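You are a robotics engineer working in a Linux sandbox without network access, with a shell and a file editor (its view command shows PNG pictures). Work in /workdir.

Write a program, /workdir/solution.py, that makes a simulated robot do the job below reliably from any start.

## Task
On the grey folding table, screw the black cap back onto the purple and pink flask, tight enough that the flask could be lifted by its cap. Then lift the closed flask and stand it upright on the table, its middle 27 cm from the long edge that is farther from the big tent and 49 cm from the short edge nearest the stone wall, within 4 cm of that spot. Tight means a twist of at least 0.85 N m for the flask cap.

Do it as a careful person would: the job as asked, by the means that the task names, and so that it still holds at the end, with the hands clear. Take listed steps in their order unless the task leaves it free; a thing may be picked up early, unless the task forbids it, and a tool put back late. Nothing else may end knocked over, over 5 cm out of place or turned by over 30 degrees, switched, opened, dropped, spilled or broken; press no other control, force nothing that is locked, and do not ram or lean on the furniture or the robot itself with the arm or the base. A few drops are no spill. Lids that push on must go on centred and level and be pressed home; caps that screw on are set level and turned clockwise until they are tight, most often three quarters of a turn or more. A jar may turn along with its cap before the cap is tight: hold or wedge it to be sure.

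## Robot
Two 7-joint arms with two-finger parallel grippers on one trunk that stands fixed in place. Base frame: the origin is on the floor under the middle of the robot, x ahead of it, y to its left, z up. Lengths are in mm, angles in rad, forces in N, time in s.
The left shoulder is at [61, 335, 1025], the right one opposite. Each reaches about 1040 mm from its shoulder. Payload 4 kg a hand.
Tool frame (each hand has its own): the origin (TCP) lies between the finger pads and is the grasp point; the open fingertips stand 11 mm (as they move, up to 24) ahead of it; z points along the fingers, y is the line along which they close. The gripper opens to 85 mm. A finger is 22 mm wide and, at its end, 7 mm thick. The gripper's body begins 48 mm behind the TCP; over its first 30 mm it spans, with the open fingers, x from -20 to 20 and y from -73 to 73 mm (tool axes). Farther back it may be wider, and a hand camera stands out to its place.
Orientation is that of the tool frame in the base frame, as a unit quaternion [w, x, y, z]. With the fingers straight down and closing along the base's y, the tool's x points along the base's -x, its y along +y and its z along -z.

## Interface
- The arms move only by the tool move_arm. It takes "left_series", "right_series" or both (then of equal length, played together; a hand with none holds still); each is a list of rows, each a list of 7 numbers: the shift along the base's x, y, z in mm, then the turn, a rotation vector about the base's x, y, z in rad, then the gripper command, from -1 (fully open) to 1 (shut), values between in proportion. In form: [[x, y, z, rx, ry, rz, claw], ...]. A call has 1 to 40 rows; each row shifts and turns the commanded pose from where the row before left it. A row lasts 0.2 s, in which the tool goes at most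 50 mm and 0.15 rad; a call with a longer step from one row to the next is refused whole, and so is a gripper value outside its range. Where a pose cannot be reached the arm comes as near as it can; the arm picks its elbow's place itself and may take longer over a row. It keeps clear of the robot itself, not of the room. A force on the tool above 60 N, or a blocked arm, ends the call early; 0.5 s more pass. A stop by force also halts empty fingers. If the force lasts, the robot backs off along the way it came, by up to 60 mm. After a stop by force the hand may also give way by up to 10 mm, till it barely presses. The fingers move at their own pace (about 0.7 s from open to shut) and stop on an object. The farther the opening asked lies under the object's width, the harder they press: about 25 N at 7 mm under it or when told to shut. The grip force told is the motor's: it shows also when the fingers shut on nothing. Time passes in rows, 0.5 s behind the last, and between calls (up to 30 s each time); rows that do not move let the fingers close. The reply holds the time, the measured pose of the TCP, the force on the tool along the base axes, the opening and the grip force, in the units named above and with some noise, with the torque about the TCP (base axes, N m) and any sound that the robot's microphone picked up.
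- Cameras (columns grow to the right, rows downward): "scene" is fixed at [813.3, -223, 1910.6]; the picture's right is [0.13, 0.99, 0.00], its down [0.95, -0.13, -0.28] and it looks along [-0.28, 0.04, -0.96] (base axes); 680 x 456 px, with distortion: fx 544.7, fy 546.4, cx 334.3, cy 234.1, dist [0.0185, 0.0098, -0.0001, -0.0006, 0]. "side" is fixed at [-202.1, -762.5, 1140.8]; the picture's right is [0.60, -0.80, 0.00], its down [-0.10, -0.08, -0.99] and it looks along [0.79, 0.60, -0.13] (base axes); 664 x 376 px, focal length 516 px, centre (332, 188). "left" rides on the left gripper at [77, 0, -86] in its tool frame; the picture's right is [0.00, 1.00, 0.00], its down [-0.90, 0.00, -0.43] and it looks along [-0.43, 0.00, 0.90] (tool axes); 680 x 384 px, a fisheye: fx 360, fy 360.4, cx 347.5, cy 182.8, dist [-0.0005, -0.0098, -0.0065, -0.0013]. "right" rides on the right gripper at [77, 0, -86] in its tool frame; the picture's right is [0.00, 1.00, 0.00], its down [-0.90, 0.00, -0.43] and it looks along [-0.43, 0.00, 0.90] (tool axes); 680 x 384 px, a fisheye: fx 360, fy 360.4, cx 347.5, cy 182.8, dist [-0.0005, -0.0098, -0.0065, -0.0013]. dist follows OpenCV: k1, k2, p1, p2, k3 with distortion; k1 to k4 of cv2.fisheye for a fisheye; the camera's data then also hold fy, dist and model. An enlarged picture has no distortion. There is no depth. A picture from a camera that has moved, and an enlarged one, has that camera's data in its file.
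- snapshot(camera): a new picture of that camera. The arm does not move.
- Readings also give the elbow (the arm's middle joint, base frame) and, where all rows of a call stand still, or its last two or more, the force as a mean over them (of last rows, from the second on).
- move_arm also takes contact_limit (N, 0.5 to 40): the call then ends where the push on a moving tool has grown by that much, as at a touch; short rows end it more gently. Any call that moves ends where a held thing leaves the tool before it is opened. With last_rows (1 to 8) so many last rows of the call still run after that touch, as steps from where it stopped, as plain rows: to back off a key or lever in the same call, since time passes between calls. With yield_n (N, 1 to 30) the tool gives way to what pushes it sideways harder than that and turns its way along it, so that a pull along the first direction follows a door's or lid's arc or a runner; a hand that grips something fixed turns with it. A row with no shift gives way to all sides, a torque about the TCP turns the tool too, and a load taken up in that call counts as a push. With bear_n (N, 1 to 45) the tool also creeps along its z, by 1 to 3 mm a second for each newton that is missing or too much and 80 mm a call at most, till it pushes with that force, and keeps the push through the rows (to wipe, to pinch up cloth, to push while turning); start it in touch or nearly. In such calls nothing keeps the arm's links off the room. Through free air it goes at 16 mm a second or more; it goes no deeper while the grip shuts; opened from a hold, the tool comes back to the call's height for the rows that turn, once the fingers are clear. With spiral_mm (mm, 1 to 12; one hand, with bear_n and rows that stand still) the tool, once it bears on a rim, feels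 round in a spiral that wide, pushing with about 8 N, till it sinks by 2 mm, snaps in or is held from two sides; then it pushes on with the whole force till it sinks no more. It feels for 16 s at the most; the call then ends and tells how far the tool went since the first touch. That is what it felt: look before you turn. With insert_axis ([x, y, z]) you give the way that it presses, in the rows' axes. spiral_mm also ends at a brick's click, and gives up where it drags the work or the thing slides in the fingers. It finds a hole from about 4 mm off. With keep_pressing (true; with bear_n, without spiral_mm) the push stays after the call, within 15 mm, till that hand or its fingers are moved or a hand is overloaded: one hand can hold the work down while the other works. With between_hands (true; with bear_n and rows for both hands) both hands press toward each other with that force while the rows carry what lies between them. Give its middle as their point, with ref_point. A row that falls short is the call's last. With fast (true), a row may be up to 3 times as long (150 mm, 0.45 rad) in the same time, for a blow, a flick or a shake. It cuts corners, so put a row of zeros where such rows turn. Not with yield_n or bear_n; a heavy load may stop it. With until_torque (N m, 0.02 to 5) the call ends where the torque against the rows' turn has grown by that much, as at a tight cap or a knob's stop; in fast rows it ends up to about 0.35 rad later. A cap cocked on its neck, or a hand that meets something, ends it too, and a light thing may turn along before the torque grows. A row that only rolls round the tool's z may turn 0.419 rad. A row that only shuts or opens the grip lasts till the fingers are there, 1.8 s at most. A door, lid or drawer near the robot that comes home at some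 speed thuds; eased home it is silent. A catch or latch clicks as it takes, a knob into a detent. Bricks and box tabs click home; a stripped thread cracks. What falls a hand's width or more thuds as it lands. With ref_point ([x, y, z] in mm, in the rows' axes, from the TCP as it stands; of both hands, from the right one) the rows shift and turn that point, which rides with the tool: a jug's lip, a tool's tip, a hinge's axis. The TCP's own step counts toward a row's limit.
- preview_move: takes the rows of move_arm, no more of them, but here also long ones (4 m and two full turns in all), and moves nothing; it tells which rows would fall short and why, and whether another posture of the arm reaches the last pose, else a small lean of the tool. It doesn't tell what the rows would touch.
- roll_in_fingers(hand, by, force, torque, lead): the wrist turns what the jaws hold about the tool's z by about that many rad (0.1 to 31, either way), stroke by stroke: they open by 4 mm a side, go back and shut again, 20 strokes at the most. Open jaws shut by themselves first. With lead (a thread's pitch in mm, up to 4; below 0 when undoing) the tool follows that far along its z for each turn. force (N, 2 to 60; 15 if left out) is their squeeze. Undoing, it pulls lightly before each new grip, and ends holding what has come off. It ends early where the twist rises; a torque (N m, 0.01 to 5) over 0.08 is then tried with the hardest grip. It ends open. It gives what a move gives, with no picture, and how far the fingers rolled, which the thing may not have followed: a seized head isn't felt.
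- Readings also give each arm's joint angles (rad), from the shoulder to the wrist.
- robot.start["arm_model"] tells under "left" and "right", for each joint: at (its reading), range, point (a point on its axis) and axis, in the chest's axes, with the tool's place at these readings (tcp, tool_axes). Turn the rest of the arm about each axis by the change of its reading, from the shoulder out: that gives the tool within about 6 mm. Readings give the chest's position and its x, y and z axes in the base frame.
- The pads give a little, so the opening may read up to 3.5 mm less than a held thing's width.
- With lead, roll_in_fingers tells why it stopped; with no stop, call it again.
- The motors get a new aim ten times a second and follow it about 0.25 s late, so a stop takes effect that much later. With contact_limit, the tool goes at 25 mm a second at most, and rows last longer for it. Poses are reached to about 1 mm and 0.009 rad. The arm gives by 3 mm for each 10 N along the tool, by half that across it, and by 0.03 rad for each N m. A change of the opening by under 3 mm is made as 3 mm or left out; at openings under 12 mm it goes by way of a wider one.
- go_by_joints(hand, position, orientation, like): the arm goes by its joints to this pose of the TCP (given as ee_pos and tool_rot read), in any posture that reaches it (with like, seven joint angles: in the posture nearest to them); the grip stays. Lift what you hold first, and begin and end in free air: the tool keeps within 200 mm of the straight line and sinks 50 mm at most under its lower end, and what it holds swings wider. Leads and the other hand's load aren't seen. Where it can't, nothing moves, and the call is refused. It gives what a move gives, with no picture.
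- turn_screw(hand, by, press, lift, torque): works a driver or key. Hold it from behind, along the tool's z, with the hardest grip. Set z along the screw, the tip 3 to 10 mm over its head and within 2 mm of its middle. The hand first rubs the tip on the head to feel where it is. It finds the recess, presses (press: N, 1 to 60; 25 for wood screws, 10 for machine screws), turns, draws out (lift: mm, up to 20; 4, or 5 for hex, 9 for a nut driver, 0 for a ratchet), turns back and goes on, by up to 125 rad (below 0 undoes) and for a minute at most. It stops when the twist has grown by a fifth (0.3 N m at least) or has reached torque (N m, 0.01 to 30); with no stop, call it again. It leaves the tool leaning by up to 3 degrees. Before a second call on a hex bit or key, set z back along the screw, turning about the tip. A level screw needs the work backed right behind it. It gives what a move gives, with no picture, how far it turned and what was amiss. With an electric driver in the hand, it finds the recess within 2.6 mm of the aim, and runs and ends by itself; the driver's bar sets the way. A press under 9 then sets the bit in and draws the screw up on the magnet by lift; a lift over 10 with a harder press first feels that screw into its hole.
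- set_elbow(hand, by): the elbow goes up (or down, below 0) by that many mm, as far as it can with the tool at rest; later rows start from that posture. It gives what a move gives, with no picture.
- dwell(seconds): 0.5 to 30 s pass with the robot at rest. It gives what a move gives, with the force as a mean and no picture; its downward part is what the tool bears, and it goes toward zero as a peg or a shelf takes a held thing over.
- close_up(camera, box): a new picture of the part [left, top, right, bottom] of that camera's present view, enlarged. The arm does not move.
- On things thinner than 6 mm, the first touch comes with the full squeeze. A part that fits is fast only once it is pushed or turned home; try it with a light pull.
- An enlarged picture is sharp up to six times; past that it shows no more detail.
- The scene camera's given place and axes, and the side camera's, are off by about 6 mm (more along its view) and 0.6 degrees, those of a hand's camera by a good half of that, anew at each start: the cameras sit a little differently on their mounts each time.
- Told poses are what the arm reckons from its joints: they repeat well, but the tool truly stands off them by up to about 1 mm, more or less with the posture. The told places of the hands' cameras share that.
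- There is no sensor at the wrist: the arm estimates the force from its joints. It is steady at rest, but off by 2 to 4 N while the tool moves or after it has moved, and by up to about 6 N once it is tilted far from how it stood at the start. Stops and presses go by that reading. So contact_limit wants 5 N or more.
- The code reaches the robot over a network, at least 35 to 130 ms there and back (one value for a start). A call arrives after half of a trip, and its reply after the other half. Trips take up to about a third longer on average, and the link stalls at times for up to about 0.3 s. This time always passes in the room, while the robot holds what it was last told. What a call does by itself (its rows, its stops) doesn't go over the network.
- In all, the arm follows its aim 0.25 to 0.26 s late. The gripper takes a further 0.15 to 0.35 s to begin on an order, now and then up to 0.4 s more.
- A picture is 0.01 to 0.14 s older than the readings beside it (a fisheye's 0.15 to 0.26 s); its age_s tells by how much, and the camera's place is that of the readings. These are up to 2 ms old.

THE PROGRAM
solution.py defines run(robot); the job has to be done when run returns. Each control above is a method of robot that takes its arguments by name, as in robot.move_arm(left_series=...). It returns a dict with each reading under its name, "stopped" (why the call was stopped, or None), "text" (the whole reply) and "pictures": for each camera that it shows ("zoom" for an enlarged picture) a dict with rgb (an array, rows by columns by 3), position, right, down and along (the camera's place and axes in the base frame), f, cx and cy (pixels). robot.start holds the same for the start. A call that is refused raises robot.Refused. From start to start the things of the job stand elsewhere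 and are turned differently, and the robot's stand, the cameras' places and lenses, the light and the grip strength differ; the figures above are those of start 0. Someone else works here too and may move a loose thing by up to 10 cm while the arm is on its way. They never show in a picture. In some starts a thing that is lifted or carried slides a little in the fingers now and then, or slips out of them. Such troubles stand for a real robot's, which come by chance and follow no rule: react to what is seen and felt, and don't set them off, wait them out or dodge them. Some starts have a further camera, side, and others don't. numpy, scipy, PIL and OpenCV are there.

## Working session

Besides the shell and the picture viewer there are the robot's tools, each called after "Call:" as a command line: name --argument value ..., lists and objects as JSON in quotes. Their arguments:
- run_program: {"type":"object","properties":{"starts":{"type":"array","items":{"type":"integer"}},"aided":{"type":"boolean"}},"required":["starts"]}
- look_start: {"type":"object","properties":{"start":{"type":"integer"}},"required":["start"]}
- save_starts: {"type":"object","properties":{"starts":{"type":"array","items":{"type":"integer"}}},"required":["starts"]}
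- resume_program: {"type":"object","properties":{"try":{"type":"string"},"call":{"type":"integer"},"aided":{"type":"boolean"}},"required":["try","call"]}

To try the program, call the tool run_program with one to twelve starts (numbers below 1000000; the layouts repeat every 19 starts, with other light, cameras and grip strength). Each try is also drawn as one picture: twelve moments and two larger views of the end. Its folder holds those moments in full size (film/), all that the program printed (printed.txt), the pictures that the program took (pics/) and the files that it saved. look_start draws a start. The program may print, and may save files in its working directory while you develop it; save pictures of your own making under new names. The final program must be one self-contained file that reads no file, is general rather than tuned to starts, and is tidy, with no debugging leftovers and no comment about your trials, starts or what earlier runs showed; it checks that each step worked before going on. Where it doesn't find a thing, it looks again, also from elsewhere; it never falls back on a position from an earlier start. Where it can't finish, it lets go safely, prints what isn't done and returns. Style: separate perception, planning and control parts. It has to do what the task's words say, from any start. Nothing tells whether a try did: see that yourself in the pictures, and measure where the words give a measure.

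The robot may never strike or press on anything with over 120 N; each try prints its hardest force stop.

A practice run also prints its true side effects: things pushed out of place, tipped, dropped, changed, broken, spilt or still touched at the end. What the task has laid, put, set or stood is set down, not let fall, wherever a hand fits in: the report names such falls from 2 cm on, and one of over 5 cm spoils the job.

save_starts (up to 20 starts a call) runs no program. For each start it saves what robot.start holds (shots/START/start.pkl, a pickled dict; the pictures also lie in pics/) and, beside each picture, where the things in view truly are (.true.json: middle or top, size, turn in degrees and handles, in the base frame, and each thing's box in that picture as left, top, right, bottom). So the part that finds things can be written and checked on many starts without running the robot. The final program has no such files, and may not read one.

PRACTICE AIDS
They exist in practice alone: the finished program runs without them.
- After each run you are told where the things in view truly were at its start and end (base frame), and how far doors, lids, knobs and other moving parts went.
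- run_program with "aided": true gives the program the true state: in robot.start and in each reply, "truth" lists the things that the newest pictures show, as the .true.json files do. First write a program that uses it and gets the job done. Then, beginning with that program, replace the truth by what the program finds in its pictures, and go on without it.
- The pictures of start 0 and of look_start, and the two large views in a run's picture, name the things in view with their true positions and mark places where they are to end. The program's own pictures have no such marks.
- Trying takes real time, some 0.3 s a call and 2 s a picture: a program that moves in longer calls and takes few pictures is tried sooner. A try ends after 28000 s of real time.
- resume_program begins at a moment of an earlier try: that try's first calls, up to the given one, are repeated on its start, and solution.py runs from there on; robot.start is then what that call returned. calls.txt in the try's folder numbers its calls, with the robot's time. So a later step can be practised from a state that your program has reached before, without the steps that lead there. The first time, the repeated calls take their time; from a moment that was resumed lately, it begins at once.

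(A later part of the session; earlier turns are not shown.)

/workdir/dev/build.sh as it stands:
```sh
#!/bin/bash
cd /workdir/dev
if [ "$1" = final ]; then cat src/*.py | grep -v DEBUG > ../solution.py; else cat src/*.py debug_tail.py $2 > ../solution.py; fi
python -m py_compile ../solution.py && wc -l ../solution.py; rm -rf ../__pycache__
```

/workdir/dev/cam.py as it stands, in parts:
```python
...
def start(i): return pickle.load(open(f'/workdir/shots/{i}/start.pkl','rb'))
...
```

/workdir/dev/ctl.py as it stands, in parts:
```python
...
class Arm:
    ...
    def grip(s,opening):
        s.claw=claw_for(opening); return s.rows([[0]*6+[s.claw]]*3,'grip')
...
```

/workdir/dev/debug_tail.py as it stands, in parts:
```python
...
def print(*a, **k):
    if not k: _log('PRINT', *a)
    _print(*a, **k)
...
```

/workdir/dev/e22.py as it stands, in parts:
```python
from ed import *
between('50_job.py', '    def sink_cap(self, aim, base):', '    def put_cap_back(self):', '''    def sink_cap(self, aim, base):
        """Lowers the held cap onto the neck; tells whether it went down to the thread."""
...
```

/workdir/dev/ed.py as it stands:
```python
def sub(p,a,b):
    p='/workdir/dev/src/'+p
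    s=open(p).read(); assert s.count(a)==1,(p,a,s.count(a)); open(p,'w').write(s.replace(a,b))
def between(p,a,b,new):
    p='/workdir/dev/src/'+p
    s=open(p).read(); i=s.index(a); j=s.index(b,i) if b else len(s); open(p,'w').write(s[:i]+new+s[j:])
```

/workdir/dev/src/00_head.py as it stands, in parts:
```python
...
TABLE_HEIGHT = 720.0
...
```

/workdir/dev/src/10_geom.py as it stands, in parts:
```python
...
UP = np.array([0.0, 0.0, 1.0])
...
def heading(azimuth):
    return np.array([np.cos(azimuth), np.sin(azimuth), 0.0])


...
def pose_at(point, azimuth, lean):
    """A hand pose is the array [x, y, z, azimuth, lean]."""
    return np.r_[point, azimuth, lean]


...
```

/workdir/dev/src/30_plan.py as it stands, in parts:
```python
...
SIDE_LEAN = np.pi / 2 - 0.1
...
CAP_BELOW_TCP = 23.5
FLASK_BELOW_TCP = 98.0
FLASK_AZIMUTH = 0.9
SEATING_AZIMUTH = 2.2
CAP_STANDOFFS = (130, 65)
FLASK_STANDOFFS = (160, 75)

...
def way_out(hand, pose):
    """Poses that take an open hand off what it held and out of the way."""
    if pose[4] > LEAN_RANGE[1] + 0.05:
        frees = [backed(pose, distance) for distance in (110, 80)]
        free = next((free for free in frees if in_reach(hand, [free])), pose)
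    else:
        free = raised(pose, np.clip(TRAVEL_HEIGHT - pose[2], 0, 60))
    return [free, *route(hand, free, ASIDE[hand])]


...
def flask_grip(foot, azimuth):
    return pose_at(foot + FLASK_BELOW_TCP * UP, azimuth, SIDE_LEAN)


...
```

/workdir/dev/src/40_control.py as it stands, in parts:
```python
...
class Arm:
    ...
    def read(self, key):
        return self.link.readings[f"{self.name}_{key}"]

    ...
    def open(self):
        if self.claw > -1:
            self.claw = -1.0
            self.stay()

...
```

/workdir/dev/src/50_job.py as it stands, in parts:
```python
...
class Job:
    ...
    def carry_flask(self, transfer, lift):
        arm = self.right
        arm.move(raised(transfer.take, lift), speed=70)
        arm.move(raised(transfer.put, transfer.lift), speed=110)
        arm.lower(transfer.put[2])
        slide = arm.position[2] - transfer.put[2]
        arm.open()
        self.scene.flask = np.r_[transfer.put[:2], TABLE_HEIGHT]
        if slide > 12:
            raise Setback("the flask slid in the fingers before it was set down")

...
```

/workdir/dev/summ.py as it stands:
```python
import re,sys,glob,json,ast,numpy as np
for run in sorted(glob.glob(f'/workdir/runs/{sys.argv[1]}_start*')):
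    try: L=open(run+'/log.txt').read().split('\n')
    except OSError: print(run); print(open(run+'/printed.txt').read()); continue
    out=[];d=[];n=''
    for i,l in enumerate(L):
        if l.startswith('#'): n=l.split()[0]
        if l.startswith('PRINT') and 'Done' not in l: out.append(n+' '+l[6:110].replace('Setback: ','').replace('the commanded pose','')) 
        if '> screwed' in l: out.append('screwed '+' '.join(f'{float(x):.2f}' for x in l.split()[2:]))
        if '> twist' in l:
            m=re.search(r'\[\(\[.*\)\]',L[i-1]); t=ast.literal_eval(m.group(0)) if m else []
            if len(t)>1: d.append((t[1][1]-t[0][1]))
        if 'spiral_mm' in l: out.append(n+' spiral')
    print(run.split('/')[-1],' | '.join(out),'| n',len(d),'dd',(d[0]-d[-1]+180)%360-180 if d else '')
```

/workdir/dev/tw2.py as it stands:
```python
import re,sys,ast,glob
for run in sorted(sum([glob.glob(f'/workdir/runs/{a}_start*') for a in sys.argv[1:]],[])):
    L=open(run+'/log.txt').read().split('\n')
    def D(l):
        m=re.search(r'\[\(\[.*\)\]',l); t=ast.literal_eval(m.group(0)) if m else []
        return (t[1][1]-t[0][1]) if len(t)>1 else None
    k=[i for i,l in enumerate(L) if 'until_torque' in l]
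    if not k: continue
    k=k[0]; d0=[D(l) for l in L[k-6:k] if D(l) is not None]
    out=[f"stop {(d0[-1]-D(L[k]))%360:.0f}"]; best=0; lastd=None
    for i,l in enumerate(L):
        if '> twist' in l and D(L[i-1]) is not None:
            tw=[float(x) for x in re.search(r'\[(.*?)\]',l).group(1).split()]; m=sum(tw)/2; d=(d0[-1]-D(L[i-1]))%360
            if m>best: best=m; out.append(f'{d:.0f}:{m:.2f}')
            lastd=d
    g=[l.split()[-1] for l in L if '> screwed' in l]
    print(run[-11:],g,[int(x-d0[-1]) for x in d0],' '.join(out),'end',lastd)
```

```bash
cd /workdir/dev; python summ.py 017 | sed 's/the left hand was stopped: stopped in//g; s/(left hand): the held thing left the tool; the com*/SLIP/g; s/in the fingers before it was set down//g' | cut -c1-300; python tw2.py 017 | cut -c1-220; for s in 33 34 35 36 37 38 39 44 45 46 47 48; do echo $s $(grep "> search" ../runs/017_start$s/log.txt | grep -o "tilt=[0-9.]*\|None" | tr '\n' ' ') "| held" $(grep "> held 2" ../runs/017_start$s/log.txt | awk '{printf "%.1f/%.2f ", $4, $5}'); done
```

```text
017_start33 #27  row 15 SLIP | #69 forced drop. | #140  row 11 SLIP | #210  row 8 SLIP | #286 spiral | screwed 1.26 4.74 40.40 | #334 clock 613.6 | n 4 dd 8.0
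017_start34 #70 forced drop. | screwed 1.24 4.60 32.80 | #207 clock 343.8 | n 3 dd 7.0
017_start35 #50 the flask slid . | #83 forced drop. | #159 spiral | screwed 1.25 4.58 36.90 | #203 clock 342.4 | n 3 dd 9.0
017_start36 #27  row 12 SLIP | #95 forced drop. | #171 spiral | screwed 1.04 5.64 25.90 | #233 clock 383.5 | n 12 dd 3.0
017_start37 #70 forced drop. | screwed 1.24 4.58 32.30 | #204 clock 357.5 | n 4 dd 10.0
017_start38 #70 forced drop. | #162 spiral | screwed 0.89 7.95 24.60 | #268 clock 448.6 | n 33 dd 3.0
017_start39 #92 forced drop. | screwed 0.79 8.00 27.50 | #232 the grip slips before the cap is tight. | screwed 1.11 10.46 27.90 | #342 clock 536.9 | n 55 dd 6.0
017_start44 #68 forced drop. | screwed 1.27 4.58 43.10 | #151 clock 271.3 | n 4 dd 5.0
017_start45 #48 the flask slid . | #69 the flask slid . | #108  row 7 SLIP | #182 spiral | screwed 1.25 4.80 39.90 | #228 clock 390.9 | n 4 dd 6.0
017_start46 #70 forced drop. | screwed 1.27 4.51 39.30 | #176 clock 314.5 | n 2 dd 5.0
017_start47 #48 the flask slid . | #81 forced drop. | #155 spiral | screwed 1.40 4.61 38.00 | #198 clock 345.2 | n 3 dd 8.0
017_start48 #70 forced drop. | #105  row 9 SLIP | screwed 1.31 4.69 30.10 | #229 clock 406.2 | n 5 dd 10.0
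017_start33 ['40.4'] [-1, 0, 0, 0, 0] stop 252 252:0.66 257:1.04 260:1.26 end 260.0
017_start34 ['32.8'] [0, 0, 0, 0, 0] stop 250 253:0.72 257:1.07 260:1.24 end 260.0
017_start35 ['36.9'] [0, 0, 0, 0, 0] stop 246 250:0.57 256:0.89 259:1.25 end 259.0
017_start36 ['25.9'] [1, 1, 1, 1, 1, 0] stop 253 254:0.77 256:0.86 257:1.15 end 257.0
017_start37 ['32.3'] [0, 0, 0, 0, 0] stop 248 251:0.79 256:1.02 260:1.23 261:1.24 end 261.0
017_start38 ['24.6'] [0, 0, 0, 0, 0] stop 253 256:0.84 257:0.86 258:0.91 258:0.94 end 259.0
017_start39 ['27.5', '27.9'] [0, 0, 0, 0, 0] stop 252 253:0.52 255:0.84 257:0.97 259:1.15 end 259.0
017_start44 ['43.1'] [0, 0, 0, 0, 0] stop 256 257:1.10 260:1.18 261:1.20 262:1.27 end 262.0
017_start45 ['39.9'] [0, 0, 0, 0, 0] stop 251 252:0.69 258:1.25 end 258.0
017_start46 ['39.3'] [0, 0, 0, 0, 0] stop 252 254:0.84 259:1.27 end 259.0
017_start47 ['38.0'] [0, 0, 0, 0, 0] stop 248 251:0.80 255:0.92 259:1.40 end 259.0
017_start48 ['30.1'] [0, 0, 0, 0, 0] stop 249 249:0.43 253:0.90 257:1.19 258:1.20 259:1.31 end 259.0
33 tilt=0.0 tilt=0.0 tilt=0.0 None tilt=0.0 tilt=2.52 tilt=0.0 tilt=2.52 tilt=0.0 | held -7.3/0.28
34 tilt=0.0 tilt=0.0 tilt=1.57 tilt=1.57 tilt=0.0 | held -0.3/0.46
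35 tilt=0.0 tilt=0.0 tilt=0.0 tilt=0.0 None tilt=0.0 | held -1.7/0.48
36 tilt=0.0 tilt=0.0 tilt=0.0 tilt=1.57 None tilt=0.0 | held 2.2/0.43
37 tilt=0.0 tilt=0.0 tilt=2.52 tilt=2.52 tilt=0.0 | held -1.0/0.48
38 tilt=0.0 tilt=0.0 tilt=2.52 tilt=2.52 tilt=0.0 | held -2.6/0.48
39 tilt=0.0 tilt=0.0 tilt=0.0 tilt=2.52 tilt=0.0 | held -1.3/0.41
44 tilt=0.0 tilt=0.0 tilt=0.0 | held -1.2/0.49
45 tilt=0.0 tilt=0.0 tilt=0.0 None tilt=0.0 tilt=1.57 None tilt=0.0 | held -0.5/0.26
46 tilt=0.0 tilt=0.0 tilt=2.52 tilt=0.0 | held -1.4/0.48
47 tilt=0.0 tilt=0.0 tilt=0.0 tilt=0.0 tilt=0.0 | held 0.7/0.47
48 tilt=0.0 tilt=0.0 tilt=0.0 None tilt=1.57 None tilt=0.0 | held 0.2/0.42
```

```bash
cd /workdir/dev; grep -n "until_torque\|> twist\|screwed" -B0 ../runs/017_start39/log.txt | cut -c1-110 | awk 'NR<=50' | sed 's/   > twist//' | awk '{ if ($0 ~ /move_arm|screwed/) print; else printf "%s %s %s %s| ", $2,$3,$4,substr($5,1,5)}'
```

```text
170:#165 t=297.9 move_arm l [649.9  101.5  943.9   -2.18   0.  ] F [-0.2, -0.1, 1.0] Mz -0.53 op 49.5 q7 1.606
   | [0.47 0.58] 4.469755248662662 [650.|    | [0.07 0.12] 4.599771379114648 [650.|    | [0.06 0.16] 4.714960258928124 [650.|    | [0.85 0.84] 4.825729581622593 [650.|    | [0.56 0.59] 4.924693474014415 [650.|    | [0.07 0.19] 5.056899497106411 [650.|    | [-0.03 0. ] 5.181|    | [0.76 0.71] 5.27972022552846 [650.|    | [0.39 0.49] 5.405738284000565 [649.|    | [0.16 0.15] 5.531921152972124 [650.|    | [0.16 0.09] 5.6609680472201305 [649.|    | [0.47 0.92] 5.7504044695316 [649.|    | [0.38 0.71] 5.879928232846049 [650.|    | [0.1 0.53] 6.007680225332449 [649.|    | [-0.18 0.19] 6.129888719292449 [649.|    | [0.69 0.84] 6.230213280765319 [649.|    | [0.34 0.63] 6.347412474563997 [649.|    | [0.07 0.26] 6.475698571351517 [648.|    | [0.6 0.72] 6.5950049320039135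 [649.|    | [0.44 0.76] 6.696223116050349 [649.|    | [0.02 0.49] 6.826605224051679 [649.|    | [0.02 0.31] 6.95532848489932 [649.|    | [0.38 0.84] 7.062931315108 [649.|    | [0.61 0.8 ] 7.181|    | 
```

```bash
cd /workdir; sed -n '170,200p' runs/017_start39/log.txt | grep move_arm | sed 's/F \[.*Mz/Mz/' | cut -c1-200; cat > solution.py <<'E'
def run(robot):
    def show(tag, r):
        y = [t['yaw'] for t in r.get('truth', []) if 'flask' in t['name']]
        print(tag, r['clock'], 'F', r['left_grasp_force'], r['right_grasp_force'], 'M', r['left_moment'][2], r['right_moment'][2], 'op', r['left_opening'], r['left_joint angles'][6],
              y, y and (y[1] - y[0]) % 360, [l[:300] for l in r['text'].split('\n') if not l.startswith(('clock','left','right_','chest'))])
    show('start', robot.start)
    for k in range(2):
        show('roll', robot.roll_in_fingers(hand='left', by=0.6, force=60, torque=1.3))
        show('open', robot.move_arm(left_series=[[0,0,0,0,0,0,-1]]*2))
E
```

```text
#165 t=297.9 move_arm l [649.9  101.5  943.9   -2.18   0.  ] Mz -0.53 op 49.5 q7 1.606 {'bear_n': 8, 'until_torque': 0.4} [([650.0, 102.0, 828.0], -138.0, 0), ([645.0, 94.0, 947.0], -125.0, 0)] stoppe
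#166 t=298.6 move_arm l [650.1  101.5  943.9   -2.26   0.  ] Mz 0.56 op 49.5 q7 1.689  [([650.0, 102.0, 829.0], -142.0, 0), ([645.0, 94.0, 947.0], -130.0, 0)]
#168 t=300.5 move_arm l [650.1 101.8 943.9  -2.4   0. ] Mz 0.31 op 49.5 q7 1.813  [([651.0, 102.0, 828.0], -149.0, 0), ([644.0, 95.0, 947.0], -137.0, 0)]
#170 t=302.4 move_arm l [649.8  101.8  943.9   -2.51   0.  ] Mz 0.37 op 49.5 q7 1.922  [([650.0, 102.0, 829.0], -156.0, 0), ([643.0, 96.0, 948.0], -144.0, 0)]
#172 t=305.0 move_arm l [650.6  101.4  944.3   -2.62   0.  ] Mz 0.99 op 49.5 q7 2.023  [([651.0, 102.0, 829.0], -160.0, 0), ([643.0, 96.0, 948.0], -150.0, 0)]
#174 t=307.7 move_arm l [650.2  101.2  944.2   -2.72   0.01] Mz 0.8 op 49.5 q7 2.121  [([651.0, 101.0, 829.0], -165.0, 0), ([642.0, 97.0, 947.0], -155.0, 0)]
#176 t=309.8 move_arm l [650.9  103.   944.3   -2.85   0.01] Mz 0.21 op 49.5 q7 2.246  [([652.0, 103.0, 829.0], -172.0, 0), ([643.0, 100.0, 948.0], -162.0, 0)]
#178 t=311.7 move_arm l [649.9  101.2  944.1   -2.98   0.01] Mz 0.09 op 49.5 q7 2.36  [([651.0, 100.0, 829.0], -179.0, 0), ([641.0, 99.0, 947.0], -170.0, 0)]
#180 t=314.4 move_arm l [650.3  101.8  944.2   -3.07   0.  ] Mz 0.91 op 49.5 q7 2.449  [([651.0, 102.0, 829.0], 175.0, 0), ([642.0, 100.0, 948.0], -175.0, 0)]
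#182 t=316.4 move_arm l [649.4  100.3  944.1    3.08   0.01] Mz 0.62 op 49.5 q7 2.569  [([650.0, 100.0, 829.0], 169.0, 0), ([641.0, 100.0, 947.0], 178.0, 0)]
#184 t=318.2 move_arm l [650.3  102.1  944.2    2.95   0.01] Mz 0.34 op 49.5 q7 2.695  [([651.0, 102.0, 829.0], 161.0, 0), ([642.0, 103.0, 948.0], 171.0, 0)]
#186 t=320.2 move_arm l [649.8  102.   944.1    2.82   0.  ] Mz 0.31 op 49.5 q7 2.815  [([651.0, 101.0, 829.0], 154.0, 0), ([642.0, 104.0, 947.0], 163.0, 0)]
#188 t=323.4 move_arm l [649.8  101.6  944.     2.82   0.  ] Mz -0.11 op 85.1 q7 2.813  [([650.0, 102.0, 829.0], 154.0, 0), ([641.0, 105.0, 947.0], 164.0, 0)]
#189 t=329.8 move_arm l [ 650.8   102.   1002.6    -0.32   -0.  ] Mz -0.08 op 85.1 q7 -0.119  [([650.0, 102.0, 829.0], 154.0, 0), ([641.0, 105.0, 947.0], 164.0, 0)]
#190 t=333.2 move_arm l [649.2  102.1  950.4   -0.32  -0.01] Mz 0.0 op 85.1 q7 -0.129 {'contact_limit': 10} [([650.0, 102.0, 829.0], 154.0, 0), ([641.0, 105.0, 947.0], 164.0, 0)]
#191 t=334.8 move_arm l [649.4  101.9  943.6   -0.31  -0.  ] Mz -0.12 op 85.1 q7 -0.141 {'contact_limit': 10} [([650.0, 102.0, 829.0], 154.0, 0), ([641.0, 104.0, 947.0], 164.0, 0)]
#192 t=337.2 move_arm l [649.9  101.7  943.7   -0.31   0.01] Mz 0.18 op 49.5 q7 -0.155  [([650.0, 101.0, 829.0], 154.0, 0), ([641.0, 103.0, 948.0], 164.0, 0)]
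#194 t=339.0 move_arm l [650.   101.   943.8   -0.4    0.01] Mz 0.79 op 49.5 q7 -0.073  [([651.0, 100.0, 829.0], 149.0, 0), ([641.0, 104.0, 947.0], 159.0, 0)]
#196 t=340.9 move_arm l [650.1  101.3  943.7   -0.53   0.01] Mz 0.7 op 49.5 q7 0.051  [([650.0, 100.0, 829.0], 142.0, 0), ([642.0, 105.0, 947.0], 151.0, 0)]
```

Call:
resume_program --try "017_start39" --call 186 --aided true

```text
start 39: the program ran to its end; ended at 367 s after 4 calls; force stops 0; side effects: flask is still touched; picture: runs/018_start39/film.png
truly, at the start (base frame, mm): drinking flask middle [600.0, -26.0, 828.0], turned -139.0 degrees; grey folding table top [927.0, 1.0, 720.0], turned 180.0 degrees
truly, at the end (base frame, mm): drinking flask middle [644.0, 94.0, 829.0], turned 111.0 degrees; grey folding table top [927.0, 1.0, 720.0], turned -180.0 degrees; flask cap middle [640.0, 102.0, 948.0], turned 120.0 degrees; grey folding table middle [927.0, 1.0, 359.0], turned -180.0 degrees
start 320.2 F 27.8 23.2 M 0.31 -0.79 op 49.5 2.815 [154.0, 163.0] 9.0 []
roll 335.6 F 0.0 24.0 M -0.12 -0.49 op 73.7 2.41 [129.0, 139.0] 10.0 ['fingers rolled: 0.593', 'strokes: 1']
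open 336.9 F 0.0 24.0 M -0.1 -0.48 op 85.1 2.41 [129.0, 139.0] 10.0 []
roll 365.6 F 0.1 26.7 M -0.13 -0.45 op 85.1 2.028 [111.0, 120.0] 9.0 ['fingers rolled: 0.593', 'strokes: 2']
open 366.5 F 0.0 26.9 M -0.14 -0.43 op 85.1 2.028 [111.0, 120.0] 9.0 []
```

```bash
cd /workdir; cat > solution.py <<'E'
import numpy as np
def run(robot):
    base = np.array([robot.start['left_moment'][2], -robot.start['right_moment'][2]])
    def show(tag, r):
        f = [t for t in r.get('truth', []) if 'flask' in t['name']]
        y = [t['yaw'] for t in f]
        r2 = robot.dwell(seconds=0.5)
        m = np.array([r2['left_moment'][2], -r2['right_moment'][2]]) - base
        print(tag, 'Fz', r2['left_force'][2], r2['right_force'][2], 'M', m.round(2), round(m.mean(), 2), 'z', r2['left_ee_pos'][2], r2['right_ee_pos'][2], 'q7', r2['left_joint angles'][6],
              y, y and (y[1] - y[0]) % 360, f and f[0]['centre'], (r['stopped'] or '')[:50])
    show('still', robot.move_arm(left_series=[[0,0,0,0,0,0,1]]*2))
    for k in range(7):
        show('plain', robot.move_arm(left_series=[[0,0,0,0,0,-0.08,1]]))
    show('press', robot.move_arm(left_series=[[0,0,0,0,0,0,1]]*2, bear_n=30, keep_pressing=True))
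    for k in range(12):
        show('pressed', robot.move_arm(left_series=[[0,0,0,0,0,-0.08,1]], bear_n=30, keep_pressing=True))
E
```

```text
(no output)
```

Call:
resume_program --try "017_start39" --call 193 --aided true

```text
start 39: the program ran to its end; ended at 380 s after 42 calls; force stops 0; side effects: flask is still touched; flask/cap is still touched; picture: runs/019_start39/film.png
truly, at the start (base frame, mm): drinking flask middle [600.0, -26.0, 828.0], turned -139.0 degrees; grey folding table top [927.0, 1.0, 720.0], turned 180.0 degrees
truly, at the end (base frame, mm): drinking flask middle [650.0, 102.0, 829.0], turned 121.0 degrees; grey folding table top [927.0, 1.0, 720.0], turned 180.0 degrees; flask cap middle [644.0, 110.0, 947.0], turned 130.0 degrees; grey folding table middle [927.0, 1.0, 359.0], turned 180.0 degrees
still Fz 0.9 -0.4 M [0.01 0.  ] 0.0 z 943.9 817.4 q7 -0.155 [154.0, 164.0] 10.0 [650.0, 101.0, 829.0] 
plain Fz 1.3 -0.6 M [0.52 0.78] 0.65 z 943.9 817.4 q7 -0.106 [151.0, 161.0] 10.0 [651.0, 101.0, 829.0] 
plain Fz 0.9 -1.1 M [0.34 0.8 ] 0.57 z 943.7 817.2 q7 -0.031 [147.0, 156.0] 9.0 [650.0, 99.0, 829.0] 
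plain Fz 1.9 -0.9 M [0.31 0.74] 0.52 z 943.8 817.4 q7 0.049 [142.0, 151.0] 9.0 [649.0, 101.0, 829.0] 
plain Fz 1.0 -0.8 M [0.07 0.65] 0.36 z 943.8 817.5 q7 0.127 [137.0, 146.0] 9.0 [649.0, 99.0, 829.0] 
plain Fz 1.5 -0.5 M [-0.13  0.24] 0.05 z 943.7 817.4 q7 0.209 [132.0, 141.0] 9.0 [650.0, 101.0, 829.0] 
plain Fz 1.9 -0.6 M [0.01 0.36] 0.18 z 943.6 817.5 q7 0.281 [128.0, 137.0] 9.0 [649.0, 100.0, 829.0] 
plain Fz 1.4 -0.2 M [0.6 0.9] 0.75 z 943.7 817.2 q7 0.342 [124.0, 134.0] 10.0 [649.0, 101.0, 829.0] 
press Fz 27.6 0.4 M [0.35 0.58] 0.47 z 943.5 817.4 q7 0.349 [124.0, 133.0] 9.0 [650.0, 100.0, 829.0] 
pressed Fz 28.3 -0.8 M [-0.07  0.38] 0.15 z 938.8 817.3 q7 0.428 [125.0, 134.0] 9.0 [649.0, 100.0, 829.0] 
pressed Fz 29.3 -1.0 M [0.08 0.34] 0.21 z 935.2 817.2 q7 0.499 [125.0, 134.0] 9.0 [649.0, 100.0, 829.0] 
pressed Fz 29.0 -0.8 M [0.07 0.48] 0.28 z 932.4 817.2 q7 0.576 [125.0, 134.0] 9.0 [649.0, 100.0, 829.0] 
pressed Fz 28.5 -0.8 M [0.23 0.18] 0.2 z 932.4 817.2 q7 0.646 [125.0, 134.0] 9.0 [649.0, 100.0, 828.0] 
pressed Fz 30.3 -0.8 M [0.09 0.18] 0.13 z 932.5 817.3 q7 0.724 [125.0, 134.0] 9.0 [649.0, 100.0, 828.0] 
pressed Fz 29.1 -0.7 M [0.15 0.94] 0.54 z 932.1 817.4 q7 0.796 [125.0, 134.0] 9.0 [649.0, 100.0, 828.0] 
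pressed Fz 28.5 -0.6 M [0.25 0.27] 0.26 z 931.5 817.5 q7 0.867 [125.0, 134.0] 9.0 [650.0, 100.0, 828.0] 
pressed Fz 29.7 -0.8 M [0.28 0.36] 0.32 z 931.6 817.5 q7 0.941 [124.0, 133.0] 9.0 [650.0, 101.0, 828.0] 
pressed Fz 29.9 -0.7 M [0.16 0.26] 0.21 z 932.2 817.6 q7 1.021 [124.0, 133.0] 9.0 [650.0, 101.0, 828.0] 
pressed Fz 30.0 -0.6 M [0.33 0.94] 0.64 z 932.6 817.6 q7 1.094 [124.0, 133.0] 9.0 [650.0, 101.0, 828.0] 
pressed Fz 31.1 -1.0 M [0.36 0.28] 0.32 z 932.6 817.6 q7 1.161 [124.0, 133.0] 9.0 [650.0, 101.0, 828.0] 
pressed Fz 29.3 -0.7 M [0.76 0.91] 0.84 z 932.3 817.8 q7 1.22 [121.0, 130.0] 9.0 [650.0, 102.0, 829.0]
```

```bash
cd /workdir; cat > solution.py <<'E'
import numpy as np
def run(robot):
    z = np.array([np.sin(1.47) * np.cos(0.9), np.sin(1.47) * np.sin(0.9), -np.cos(1.47)])
    base = np.zeros(2)
    def show(tag, r, quiet=False):
        f = [t for t in r.get('truth', []) if 'flask' in t['name']]
        y = [t['yaw'] for t in f]
        m0 = np.array([r['left_moment'][2], -r['right_moment'][2]]) - base
        r2 = robot.dwell(seconds=0.5)
        m = np.array([r2['left_moment'][2], -r2['right_moment'][2]]) - base
        print(tag, m0.round(2), m.round(2), round(m.mean(), 2), y, y and (y[1] - y[0]) % 360, '' if quiet else (f and f[0]['centre'], r2['right_force'], r2['right_opening'], r2['right_grasp_force'], (r['stopped'] or '')[:50]))
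        return m
    for d in (9, 6):
        robot.move_arm(left_series=[[0,0,0,0,0,0,-1]]*2, right_series=[[0,0,0,0,0,0,-1]]*2)
        robot.move_arm(right_series=[[*(d / 3 * z).tolist(),0,0,0,-1]]*3)
        robot.move_arm(right_series=[[0,0,0,0,0,0,1]]*2)
        base = base + show('shut', robot.move_arm(left_series=[[0,0,0,0,0,0,1]]*2))
        for k in range(10):
            show('turn', robot.move_arm(left_series=[[0,0,0,0,0,-0.08,1]]), k < 9)
E
```

```text
(no output)
```

Call:
resume_program --try "017_start39" --call 193 --aided true

```text
start 39: the program ran to its end; ended at 392 s after 50 calls; force stops 0; side effects: flask is still touched; flask/cap is still touched; picture: runs/020_start39/film.png
truly, at the start (base frame, mm): drinking flask middle [600.0, -26.0, 828.0], turned -139.0 degrees; grey folding table top [927.0, 1.0, 720.0], turned 180.0 degrees
truly, at the end (base frame, mm): drinking flask middle [653.0, 102.0, 829.0], turned 122.0 degrees; grey folding table top [927.0, 1.0, 720.0], turned 180.0 degrees; flask cap middle [647.0, 110.0, 947.0], turned 127.0 degrees; grey folding table middle [927.0, 1.0, 359.0], turned 180.0 degrees
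shut [0.09 0.48] [0.1  0.48] 0.29 [154.0, 164.0] 10.0 ([650.0, 101.0, 829.0], [-3.6, -1.0, 0.4], 72.4, 27.9, '')
turn [0.56 0.89] [0.64 0.95] 0.8 [151.0, 161.0] 10.0 
turn [0.87 1.12] [0.85 1.12] 0.99 [151.0, 158.0] 7.0 
turn [0.86 0.91] [0.79 0.86] 0.82 [151.0, 157.0] 6.0 
turn [0.56 0.66] [0.7 0.9] 0.8 [151.0, 158.0] 7.0 
turn [0.44 0.79] [0.34 0.66] 0.5 [151.0, 157.0] 6.0 
turn [0.49 0.63] [0.44 0.6 ] 0.52 [151.0, 158.0] 7.0 
turn [0.6  0.76] [0.61 0.75] 0.68 [151.0, 157.0] 6.0 
turn [0.92 1.17] [0.8 1. ] 0.9 [149.0, 156.0] 7.0 
turn [0.74 0.71] [0.83 0.79] 0.81 [144.0, 151.0] 7.0 
turn [0.5  0.53] [0.63 0.63] 0.63 [140.0, 146.0] 6.0 ([650.0, 100.0, 828.0], [0.3, 0.0, 0.8], 73.9, 27.3, '')
shut [-0.28 -0.19] [-0.25 -0.21] -0.23 [141.0, 147.0] 6.0 ([652.0, 105.0, 829.0], [-4.7, -1.7, 3.0], 73.9, 27.8, '')
turn [1.24 1.26] [1.24 1.26] 1.25 [139.0, 145.0] 6.0 
turn [0.99 1.13] [0.67 0.73] 0.7 [138.0, 144.0] 6.0 
turn [0.9  1.18] [0.83 1.1 ] 0.97 [137.0, 144.0] 7.0 
turn [0.88 1.13] [0.9  1.14] 1.02 [136.0, 142.0] 6.0 
turn [1.01 1.01] [0.98 0.96] 0.97 [136.0, 142.0] 6.0 
turn [0.86 1.05] [0.74 0.98] 0.86 [134.0, 140.0] 6.0 
turn [0.48 0.72] [0.4  0.67] 0.53 [130.0, 137.0] 7.0 
turn [1.01 1.11] [0.93 0.96] 0.94 [127.0, 133.0] 6.0 
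turn [1.45 1.35] [1.48 1.4 ] 1.44 [125.0, 131.0] 6.0 
turn [1.18 1.2 ] [1.02 1.07] 1.04 [122.0, 127.0] 5.0 ([653.0, 102.0, 829.0], [-6.8, -3.4, 3.3], 73.3, 25.2, '')
```

```bash
cd /workdir/dev; cat > e23.py <<'E'
from ed import *
sub('30_plan.py', 'FLASK_BELOW_TCP = 98.0\n', 'FLASK_BELOW_TCP = 98.0\nFLASK_BEHIND_TCP = 8.0\n')
sub('30_plan.py', 'FLASK_STANDOFFS = (160, 75)', 'FLASK_STANDOFFS = (165, 82)')
sub('30_plan.py', '''    return pose_at(foot + FLASK_BELOW_TCP * UP, azimuth, SIDE_LEAN)
''', '''    """From the side and deep in the jaws, where they resist its turning best."""
    return pose_at(foot + FLASK_BELOW_TCP * UP + FLASK_BEHIND_TCP * heading(azimuth), azimuth,
                   SIDE_LEAN)


def foot_in_grip(grip):
    return np.r_[(grip[:3] - FLASK_BEHIND_TCP * heading(grip[3]))[:2], TABLE_HEIGHT]
''')
sub('30_plan.py', 'for distance in (110, 80)]', 'for distance in (115, 88)]')
sub('50_job.py', 'self.scene.flask = np.r_[transfer.put[:2], TABLE_HEIGHT]', 'self.scene.flask = foot_in_grip(transfer.put)')
E
python e23.py && ./build.sh dev
```

```text
1495 ../solution.py
```

Call:
run_program --starts '[22,23,24,29,31,36,38,39,43,30]' --aided true

```text
start 22: the program ran to its end; ended at 289 s after 179 calls; force stops 0; side effects: none; picture: runs/021_start22/film.png
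truly, at the start (base frame, mm): drinking flask middle [603.0, -163.0, 828.0], turned -167.0 degrees; grey folding table top [877.0, -49.0, 720.0], turned 180.0 degrees
truly, at the end (base frame, mm): drinking flask middle [750.0, 155.0, 828.0], turned -1.0 degrees; grey folding table top [877.0, -49.0, 720.0], turned 180.0 degrees; flask cap middle [742.0, 150.0, 947.0], turned -146.0 degrees
Done: the cap is tight and the flask stands on its spot.
clock 288.5

start 23: the program ran to its end; ended at 237 s after 141 calls; force stops 0; side effects: none; picture: runs/021_start23/film.png
truly, at the start (base frame, mm): drinking flask middle [558.0, -87.0, 828.0], turned 127.0 degrees; grey folding table top [877.0, -49.0, 720.0], turned -180.0 degrees
truly, at the end (base frame, mm): drinking flask middle [750.0, 150.0, 828.0], turned 76.0 degrees; grey folding table top [877.0, -49.0, 720.0], turned -180.0 degrees; flask cap middle [759.0, 149.0, 947.0], turned -4.0 degrees
Done: the cap is tight and the flask stands on its spot.
clock 237.0

start 24: the program ran to its end; ended at 246 s after 155 calls; force stops 0; side effects: none; picture: runs/021_start24/film.png
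truly, at the start (base frame, mm): drinking flask middle [734.0, -88.0, 828.0], turned 114.0 degrees; grey folding table top [877.0, 51.0, 720.0], turned 180.0 degrees
truly, at the end (base frame, mm): drinking flask middle [752.0, 255.0, 828.0], turned 11.0 degrees; grey folding table top [877.0, 51.0, 720.0], turned 180.0 degrees; flask cap middle [758.0, 248.0, 947.0], turned -55.0 degrees
Done: the cap is tight and the flask stands on its spot.
clock 246.1

start 29: the program ran to its end; ended at 229 s after 134 calls; force stops 0; side effects: none; picture: runs/021_start29/film.png
truly, at the start (base frame, mm): drinking flask middle [667.0, -239.0, 828.0], turned -98.0 degrees; grey folding table top [877.0, -49.0, 720.0], turned 180.0 degrees
truly, at the end (base frame, mm): drinking flask middle [753.0, 146.0, 828.0], turned -154.0 degrees; grey folding table top [877.0, -49.0, 720.0], turned 180.0 degrees; flask cap middle [762.0, 144.0, 947.0], turned -9.0 degrees
Done: the cap is tight and the flask stands on its spot.
clock 229.0

start 31: the program ran to its end; ended at 355 s after 201 calls; force stops 0; side effects: none; picture: runs/021_start31/film.png
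truly, at the start (base frame, mm): drinking flask middle [751.0, -203.0, 828.0], turned -76.0 degrees; grey folding table top [927.0, 1.0, 720.0], turned 180.0 degrees
truly, at the end (base frame, mm): drinking flask middle [798.0, 206.0, 828.0], turned -103.0 degrees; grey folding table top [927.0, 1.0, 720.0], turned 180.0 degrees; flask cap middle [806.0, 209.0, 947.0], turned 20.0 degrees
Setback: the cap slid in the fingers and may not be level.
Setback: the right hand was stopped: stopped in row 6 (right hand): the arm was blocked; the commanded pose is now the measured one.
Done: the cap is tight and the flask stands on its spot.
clock 355.1

start 36: the program ran to its end; ended at 373 s after 231 calls; force stops 0; side effects: none; picture: runs/021_start36/film.png
truly, at the start (base frame, mm): drinking flask middle [613.0, -75.0, 828.0], turned -114.0 degrees; grey folding table top [927.0, 1.0, 720.0], turned 180.0 degrees
truly, at the end (base frame, mm): drinking flask middle [796.0, 204.0, 828.0], turned 128.0 degrees; grey folding table top [927.0, 1.0, 720.0], turned 180.0 degrees; flask cap middle [799.0, 195.0, 947.0], turned -71.0 degrees
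Setback: the left hand was stopped: stopped in row 7 (left hand): the held thing left the tool; the commanded pose is now the measured one.
Setback: the flask slid in the fingers before it was set down.
Setback: the right hand fell short of its aim.
Done: the cap is tight and the flask stands on its spot.
clock 372.7

start 38: the program ran to its end; ended at 235 s after 130 calls; force stops 0; side effects: none; picture: runs/021_start38/film.png
truly, at the start (base frame, mm): drinking flask middle [733.0, -288.0, 828.0], turned 122.0 degrees; grey folding table top [877.0, 1.0, 720.0], turned 180.0 degrees
truly, at the end (base frame, mm): drinking flask middle [747.0, 203.0, 828.0], turned 72.0 degrees; grey folding table top [877.0, 1.0, 720.0], turned 180.0 degrees; flask cap middle [756.0, 202.0, 947.0], turned -4.0 degrees
Done: the cap is tight and the flask stands on its spot.
clock 234.6

start 39: the program ran to its end; ended at 298 s after 184 calls; force stops 0; side effects: none; picture: runs/021_start39/film.png
truly, at the start (base frame, mm): drinking flask middle [600.0, -26.0, 828.0], turned -139.0 degrees; grey folding table top [927.0, 1.0, 720.0], turned 180.0 degrees
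truly, at the end (base frame, mm): drinking flask middle [802.0, 203.0, 828.0], turned 110.0 degrees; grey folding table top [927.0, 1.0, 720.0], turned -180.0 degrees; flask cap middle [806.0, 195.0, 947.0], turned -61.0 degrees
Done: the cap is tight and the flask stands on its spot.
clock 297.3

start 43: the program ran to its end; ended at 256 s after 140 calls; force stops 0; side effects: none; picture: runs/021_start43/film.png
truly, at the start (base frame, mm): drinking flask middle [734.0, -88.0, 828.0], turned 114.0 degrees; grey folding table top [877.0, 51.0, 720.0], turned 180.0 degrees
truly, at the end (base frame, mm): drinking flask middle [750.0, 253.0, 828.0], turned 71.0 degrees; grey folding table top [877.0, 51.0, 720.0], turned 180.0 degrees; flask cap middle [759.0, 254.0, 947.0], turned 6.0 degrees
Done: the cap is tight and the flask stands on its spot.
clock 255.7

start 30: the program ran to its end; ended at 206 s after 119 calls; force stops 0; side effects: none; picture: runs/021_start30/film.png
truly, at the start (base frame, mm): drinking flask middle [845.0, -59.0, 828.0], turned -116.0 degrees; grey folding table top [877.0, 1.0, 720.0], turned 180.0 degrees
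truly, at the end (base frame, mm): drinking flask middle [749.0, 202.0, 828.0], turned -130.0 degrees; grey folding table top [877.0, 1.0, 720.0], turned 180.0 degrees; flask cap middle [757.0, 207.0, 947.0], turned 29.0 degrees
Done: the cap is tight and the flask stands on its spot.
clock 205.8
```

```bash
cd /workdir/dev; python summ.py 021 | cut -c1-250; python tw2.py 021 | cut -c1-220; grep -n "was blocked" -B9 -A6 ../runs/021_start31/log.txt | cut -c1-330 | head -24; grep -n "fell short" -B5 -A3 ../runs/021_start36/log.txt | cut -c1-420
```

```text
021_start22 #75 spiral | screwed 0.90 8.01 26.70 | #179 clock 288.5 | n 32 dd 5.0
021_start23 screwed 1.20 5.58 23.30 | #141 clock 237.0 | n 16 dd 5.0
021_start24 screwed 1.03 6.78 25.10 | #155 clock 246.1 | n 23 dd 9.0
021_start29 screwed 1.03 5.55 24.10 | #134 clock 229.0 | n 13 dd 10.0
021_start30 screwed 1.29 4.87 44.00 | #119 clock 205.8 | n 6 dd 10.0
021_start31 #79 the cap slid in the fingers and may not be level. | screwed 0.98 5.59 26.90 | #171 the right hand was stopped: stopped in row 6 (right hand): the arm was blocked; the commanded p | #201 clock 355.1 | n 12 dd 8.0
021_start36 #27 the left hand was stopped: stopped in row 7 (left hand): the held thing left the tool; the comm | #76 the flask slid in the fingers before it was set down. | #120 spiral | screwed 0.98 6.80 25.80 | #202 the right hand fell short of it
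021_start38 #74 spiral | screwed 1.00 5.48 25.10 | #130 clock 234.6 | n 11 dd 7.0
021_start39 screwed 1.14 6.84 26.80 | #184 clock 297.3 | n 24 dd 4.0
021_start43 #71 spiral | screwed 1.08 5.75 26.50 | #140 clock 255.7 | n 14 dd 4.0
021_start22 ['26.7'] [0, 0, 0, 0, 0] stop 249 252:0.59 252:0.80 256:0.95 end 257.0
021_start23 ['23.3'] [0, 0, 0, 0, 0] stop 250 252:0.93 255:1.07 256:1.19 257:1.22 end 257.0
021_start24 ['25.1'] [0, 0, 0, 0, 0] stop 249 249:0.29 250:0.41 254:0.84 257:0.95 257:1.08 end 258.0
021_start29 ['24.1'] [0, 0, 0, 0, 0] stop 248 248:0.28 252:0.77 256:1.02 258:1.03 end 258.0
021_start30 ['44.0'] [0, 0, 0, 0, 0] stop 250 253:0.67 257:0.87 261:1.21 263:1.29 end 263.0
021_start31 ['26.9'] [0, 0, 0, 0, 0] stop 250 252:0.67 256:0.76 258:0.96 258:0.98 end 260.0
021_start36 ['25.8'] [0, 0, 0, 0, 0, 0] stop 253 254:0.78 254:0.98 256:1.01 end 257.0
021_start38 ['25.1'] [0, 0, 0, 0, 0] stop 247 250:0.54 255:0.84 258:0.99 257:1.02 end 257.0
021_start39 ['26.8'] [0, 0, 0, 0, 0] stop 254 254:0.52 256:0.64 257:0.72 257:1.03 257:1.17 end 258.0
021_start43 ['26.5'] [-1, 0, 0, 0, 0, 0] stop 253 255:0.88 257:1.04 259:1.09 end 259.0
167-   > flask [648.72  99.11 720.  ] [1.   0.99 1.  ]
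168-#163 preview right every row is in reach
169-#164 t=288.3 move_arm r [603.    42.3  826.5    0.9    1.47] F [-3.3, 0.5, 1.0] Mz -0.22 op 85.2 q7 0.353  [([648.0, 99.0, 828.0], -104.0, 0), ([657.0, 102.0, 947.0], 19.0, 0)]
170-#166 snapshot right  [([648.0, 99.0, 828.0], -104.0, 0), ([657.0, 102.0, 947.0], 19.0, 0)]
171-   > flask [648.78  98.64 720.  ] [1.   0.98 0.89]
172-#167 t=292.0 move_arm r [653.9  105.3  817.6    0.9    1.47] F [-3.0, 1.2, 2.6] Mz -0.51 op 85.2 q7 0.284  [([648.0, 99.0, 828.0], -104.0, 0), ([657.0, 102.0, 947.0], 19.0, 0)]
173-#168 t=294.0 move_arm r [654.   104.9  817.7    0.9    1.47] F [-3.3, 1.6, 2.7] Mz -0.54 op 72.7 q7 0.284  [([648.0, 99.0, 828.0], -104.0, 0), ([657.0, 102.0, 947.0], 19.0, 0)]
174-#169 t=296.3 move_arm r [654.   104.9  875.8    0.9    1.47] F [-2.0, 1.9, -5.4] Mz -0.83 op 73.7 q7 0.267  [([648.0, 98.0, 842.0], -102.0, 0), ([656.0, 101.0, 961.0], 21.0, 0)]
175-#170 t=299.4 move_arm r [804.6  212.8  863.4    0.9    1.48] F [-6.0, 0.2, 14.3] Mz -0.36 op 73.7 q7 -0.07  [([795.0, 202.0, 832.0], -102.0, 7), ([814.0, 216.0, 949.0], 20.0, 7)]
176:#171 t=301.7 move_arm r [805.6  214.3  863.3    0.9    1.47] F [-3.2, 0.9, -0.2] Mz -0.13 op 73.7 q7 -0.073  [([795.0, 204.0, 832.0], -102.0, 8), ([816.0, 218.0, 949.0], 20.0, 8)] stops so far: 1 stopped in row 6 (right hand): the arm was blocked; the commanded pose is now the measured one
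177:PRINT Setback: the right hand was stopped: stopped in row 6 (right hand): the arm was blocked; the commanded pose is now the measured one.
178-#172 t=303.1 move_arm r [805.2  214.2  863.3    0.9    1.47] F [-4.1, 1.1, -0.8] Mz -0.35 op 73.7 q7 -0.07 {'contact_limit': 6} [([795.0, 204.0, 832.0], -102.0, 8), ([815.0, 218.0, 949.0], 20.0, 8)] stops so far: 1 stopped in row 4 (right hand): the force on the tool changed by as much as was asked; the commanded pose now li
179-#173 t=304.8 move_arm r [805.   213.8  863.7    0.9    1.47] F [-2.9, 0.5, -0.1] Mz -0.25 op 85.2 q7 -0.068  [([795.0, 203.0, 832.0], -103.0, 7), ([815.0, 217.0, 949.0], 20.0, 7)] stops so far: 1
180-#174 t=310.4 move_arm r [ 559.9 -379.5 1119.1    0.5    1. ] F [-1.2, 0.2, 1.3] Mz -0.07 op 85.2 q7 -1.386  [([784.0, 193.0, 828.0], -104.0, 0), ([793.0, 196.0, 947.0], 19.0, 0)] stops so far: 1
181-#175 t=312.5 go_by_joints r [ 560.4 -379.6 1120.2    0.5    1. ] F [-1.3, 0.7, 1.8] Mz -0.28 op 85.2 q7 -1.342  [([784.0, 193.0, 828.0], -104.0, 0), ([793.0, 196.0, 947.0], 19.0, 0)] stops so far: 1
182-#176 t=315.1 move_arm l [ 599.8   119.2  1099.7    -0.      0.84] F [0.1, 0.6, -1.0] Mz -0.07 op 85.2 q7 -1.262  [([784.0, 193.0, 828.0], -104.0, 0), ([793.0, 196.0, 947.0], 19.0, 0)] stops so far: 1
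183-#178 snapshot right  [([784.0, 193.0, 828.0], -104.0, 0), ([793.0, 196.0, 947.0], 19.0, 0)]
203-   > flask [644.09  91.47 720.  ] [1.   0.98 0.93]
204-#199 t=315.8 move_arm r [648.7   97.8  817.2    0.89   1.47] F [2.9, -0.1, 0.5] Mz 0.12 op 85.2 q7 0.305  [([646.0, 93.0, 828.0], 123.0, 0), ([648.0, 84.0, 947.0], -75.0, 0)]
205-#200 t=317.6 move_arm r [649.6   97.3  817.9    0.89   1.47] F [2.6, 0.5, 0.5] Mz 0.01 op 73.6 q7 0.311  [([646.0, 93.0, 829.0], 123.0, 0), ([648.0, 84.0, 947.0], -75.0, 0)]
206-#201 t=319.7 move_arm r [648.3   97.8  873.4    0.9    1.47] F [-0.1, 1.0, -8.5] Mz -0.24 op 74.0 q7 0.278  [([645.0, 94.0, 831.0], 127.0, 0), ([648.0, 84.0, 950.0], -71.0, 0)]
207-#202 t=322.7 move_arm r [802.5  208.5  870.7    0.9    1.47] F [-3.4, -6.6, 17.7] Mz 0.18 op 73.6 q7 -0.037  [([791.0, 195.0, 833.0], 128.0, 13), ([812.0, 207.0, 950.0], -70.0, 13)]
208:PRINT Setback: the right hand fell short of its aim.
209-#203 t=324.1 move_arm r [803.   209.   870.6    0.9    1.46] F [1.2, -2.4, -1.5] Mz 0.26 op 73.6 q7 -0.037 {'contact_limit': 6} [([791.0, 195.0, 833.0], 128.0, 13), ([813.0, 208.0, 950.0], -70.0, 13)] stopped in row 4 (right hand): the force on the tool changed by as much as was asked; the commanded pose now lies on the row's line, as far along as t
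210-#204 t=325.8 move_arm r [802.8  208.7  871.     0.89   1.46] F [1.4, -2.1, -1.2] Mz 0.26 op 85.2 q7 -0.037  [([791.0, 195.0, 833.0], 128.0, 13), ([812.0, 207.0, 950.0], -70.0, 13)]
211-#205 t=331.2 move_arm r [ 560.5 -380.6 1118.7    0.5    1. ] F [1.8, 0.2, 0.0] Mz 0.0 op 85.2 q7 -1.396  [([774.0, 176.0, 828.0], 128.0, 0), ([777.0, 167.0, 947.0], -71.0, 0)]
```

```bash
cd /workdir/dev; cat > sl.py <<'E'
import re,sys,ast,glob,numpy as np
n=0
for run in sorted(sum([glob.glob(f'/workdir/runs/{a}_start*') for a in sys.argv[1:]],[])):
    try: L=open(run+'/log.txt').read().split('\n')
    except OSError: continue
    seq=[]
    for l in L:
        m=re.match(r'#(\d+) t=(\S+) move_arm r \[(.*?)\].* op (\S+) q7',l)
        if not m: continue
        p=[float(x) for x in m.group(3).split()]; op=float(m.group(4))
        t=re.search(r'\[\(\[.*\)\]',l); t=ast.literal_eval(t.group(0))[0] if t else None
        if 70<op<77 and t: seq.append((int(m.group(1)),p[2],t[0][2],t[2]))
        elif seq:
            if len(seq)>2:
                n+=1
                s=[round((a[1]-seq[0][1])-(a[2]-seq[0][2])) for a in seq[1:]]
                if max(s)>4 or max(a[3] for a in seq)>2: print(run[-11:],'#',seq[0][0],'hand',[round(a[1]-seq[0][1]) for a in seq[1:]],'slide',s,'tilt',[a[3] for a in seq[1:]],'weight')
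            seq=[]
print(n,'carries')
E
python sl.py 013 014 016 017 021
```

```text
014_start19 # 46 hand [27, 27, 27] slide [27, 26, 26] tilt [0, 0, 0] weight
014_start19 # 119 hand [59, 31, 31] slide [31, 30, 30] tilt [1, 0, 0] weight
014_start31 # 46 hand [23, 25, 5, 4] slide [-1, 3, 3, 2] tilt [1, 6, 4, 2] weight
016_start33 # 47 hand [24, 24, 24] slide [23, 23, 23] tilt [0, 0, 0] weight
016_start33 # 106 hand [25, 29, 29, 28] slide [-1, 28, 28, 27] tilt [0, 2, 1, 0] weight
016_start41 # 46 hand [26, 26, 26] slide [25, 25, 24] tilt [0, 0, 0] weight
017_start33 # 322 hand [57, 26, 5, 4] slide [0, 5, 5, 4] tilt [0, 1, 1, 0] weight
017_start35 # 46 hand [24, 26, 26] slide [0, 25, 25] tilt [1, 1, 1] weight
017_start35 # 192 hand [57, 24, 10, 10] slide [-1, 4, 8, 8] tilt [0, 2, 2, 1] weight
017_start45 # 65 hand [26, 24, 22] slide [22, 22, 22] tilt [1, 0, 0] weight
017_start47 # 43 hand [24, 28, 28, 28] slide [0, 26, 26, 26] tilt [0, 3, 3, 3] weight
021_start31 # 168 hand [58, 46, 46, 46] slide [44, 42, 42, 42] tilt [0, 7, 8, 8] weight
021_start36 # 71 hand [22, 30, 30, 30] slide [20, 28, 28, 28] tilt [0, 3, 3, 3] weight
021_start36 # 200 hand [56, 53, 53] slide [54, 49, 49] tilt [0, 13, 13] weight
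95 carries
```

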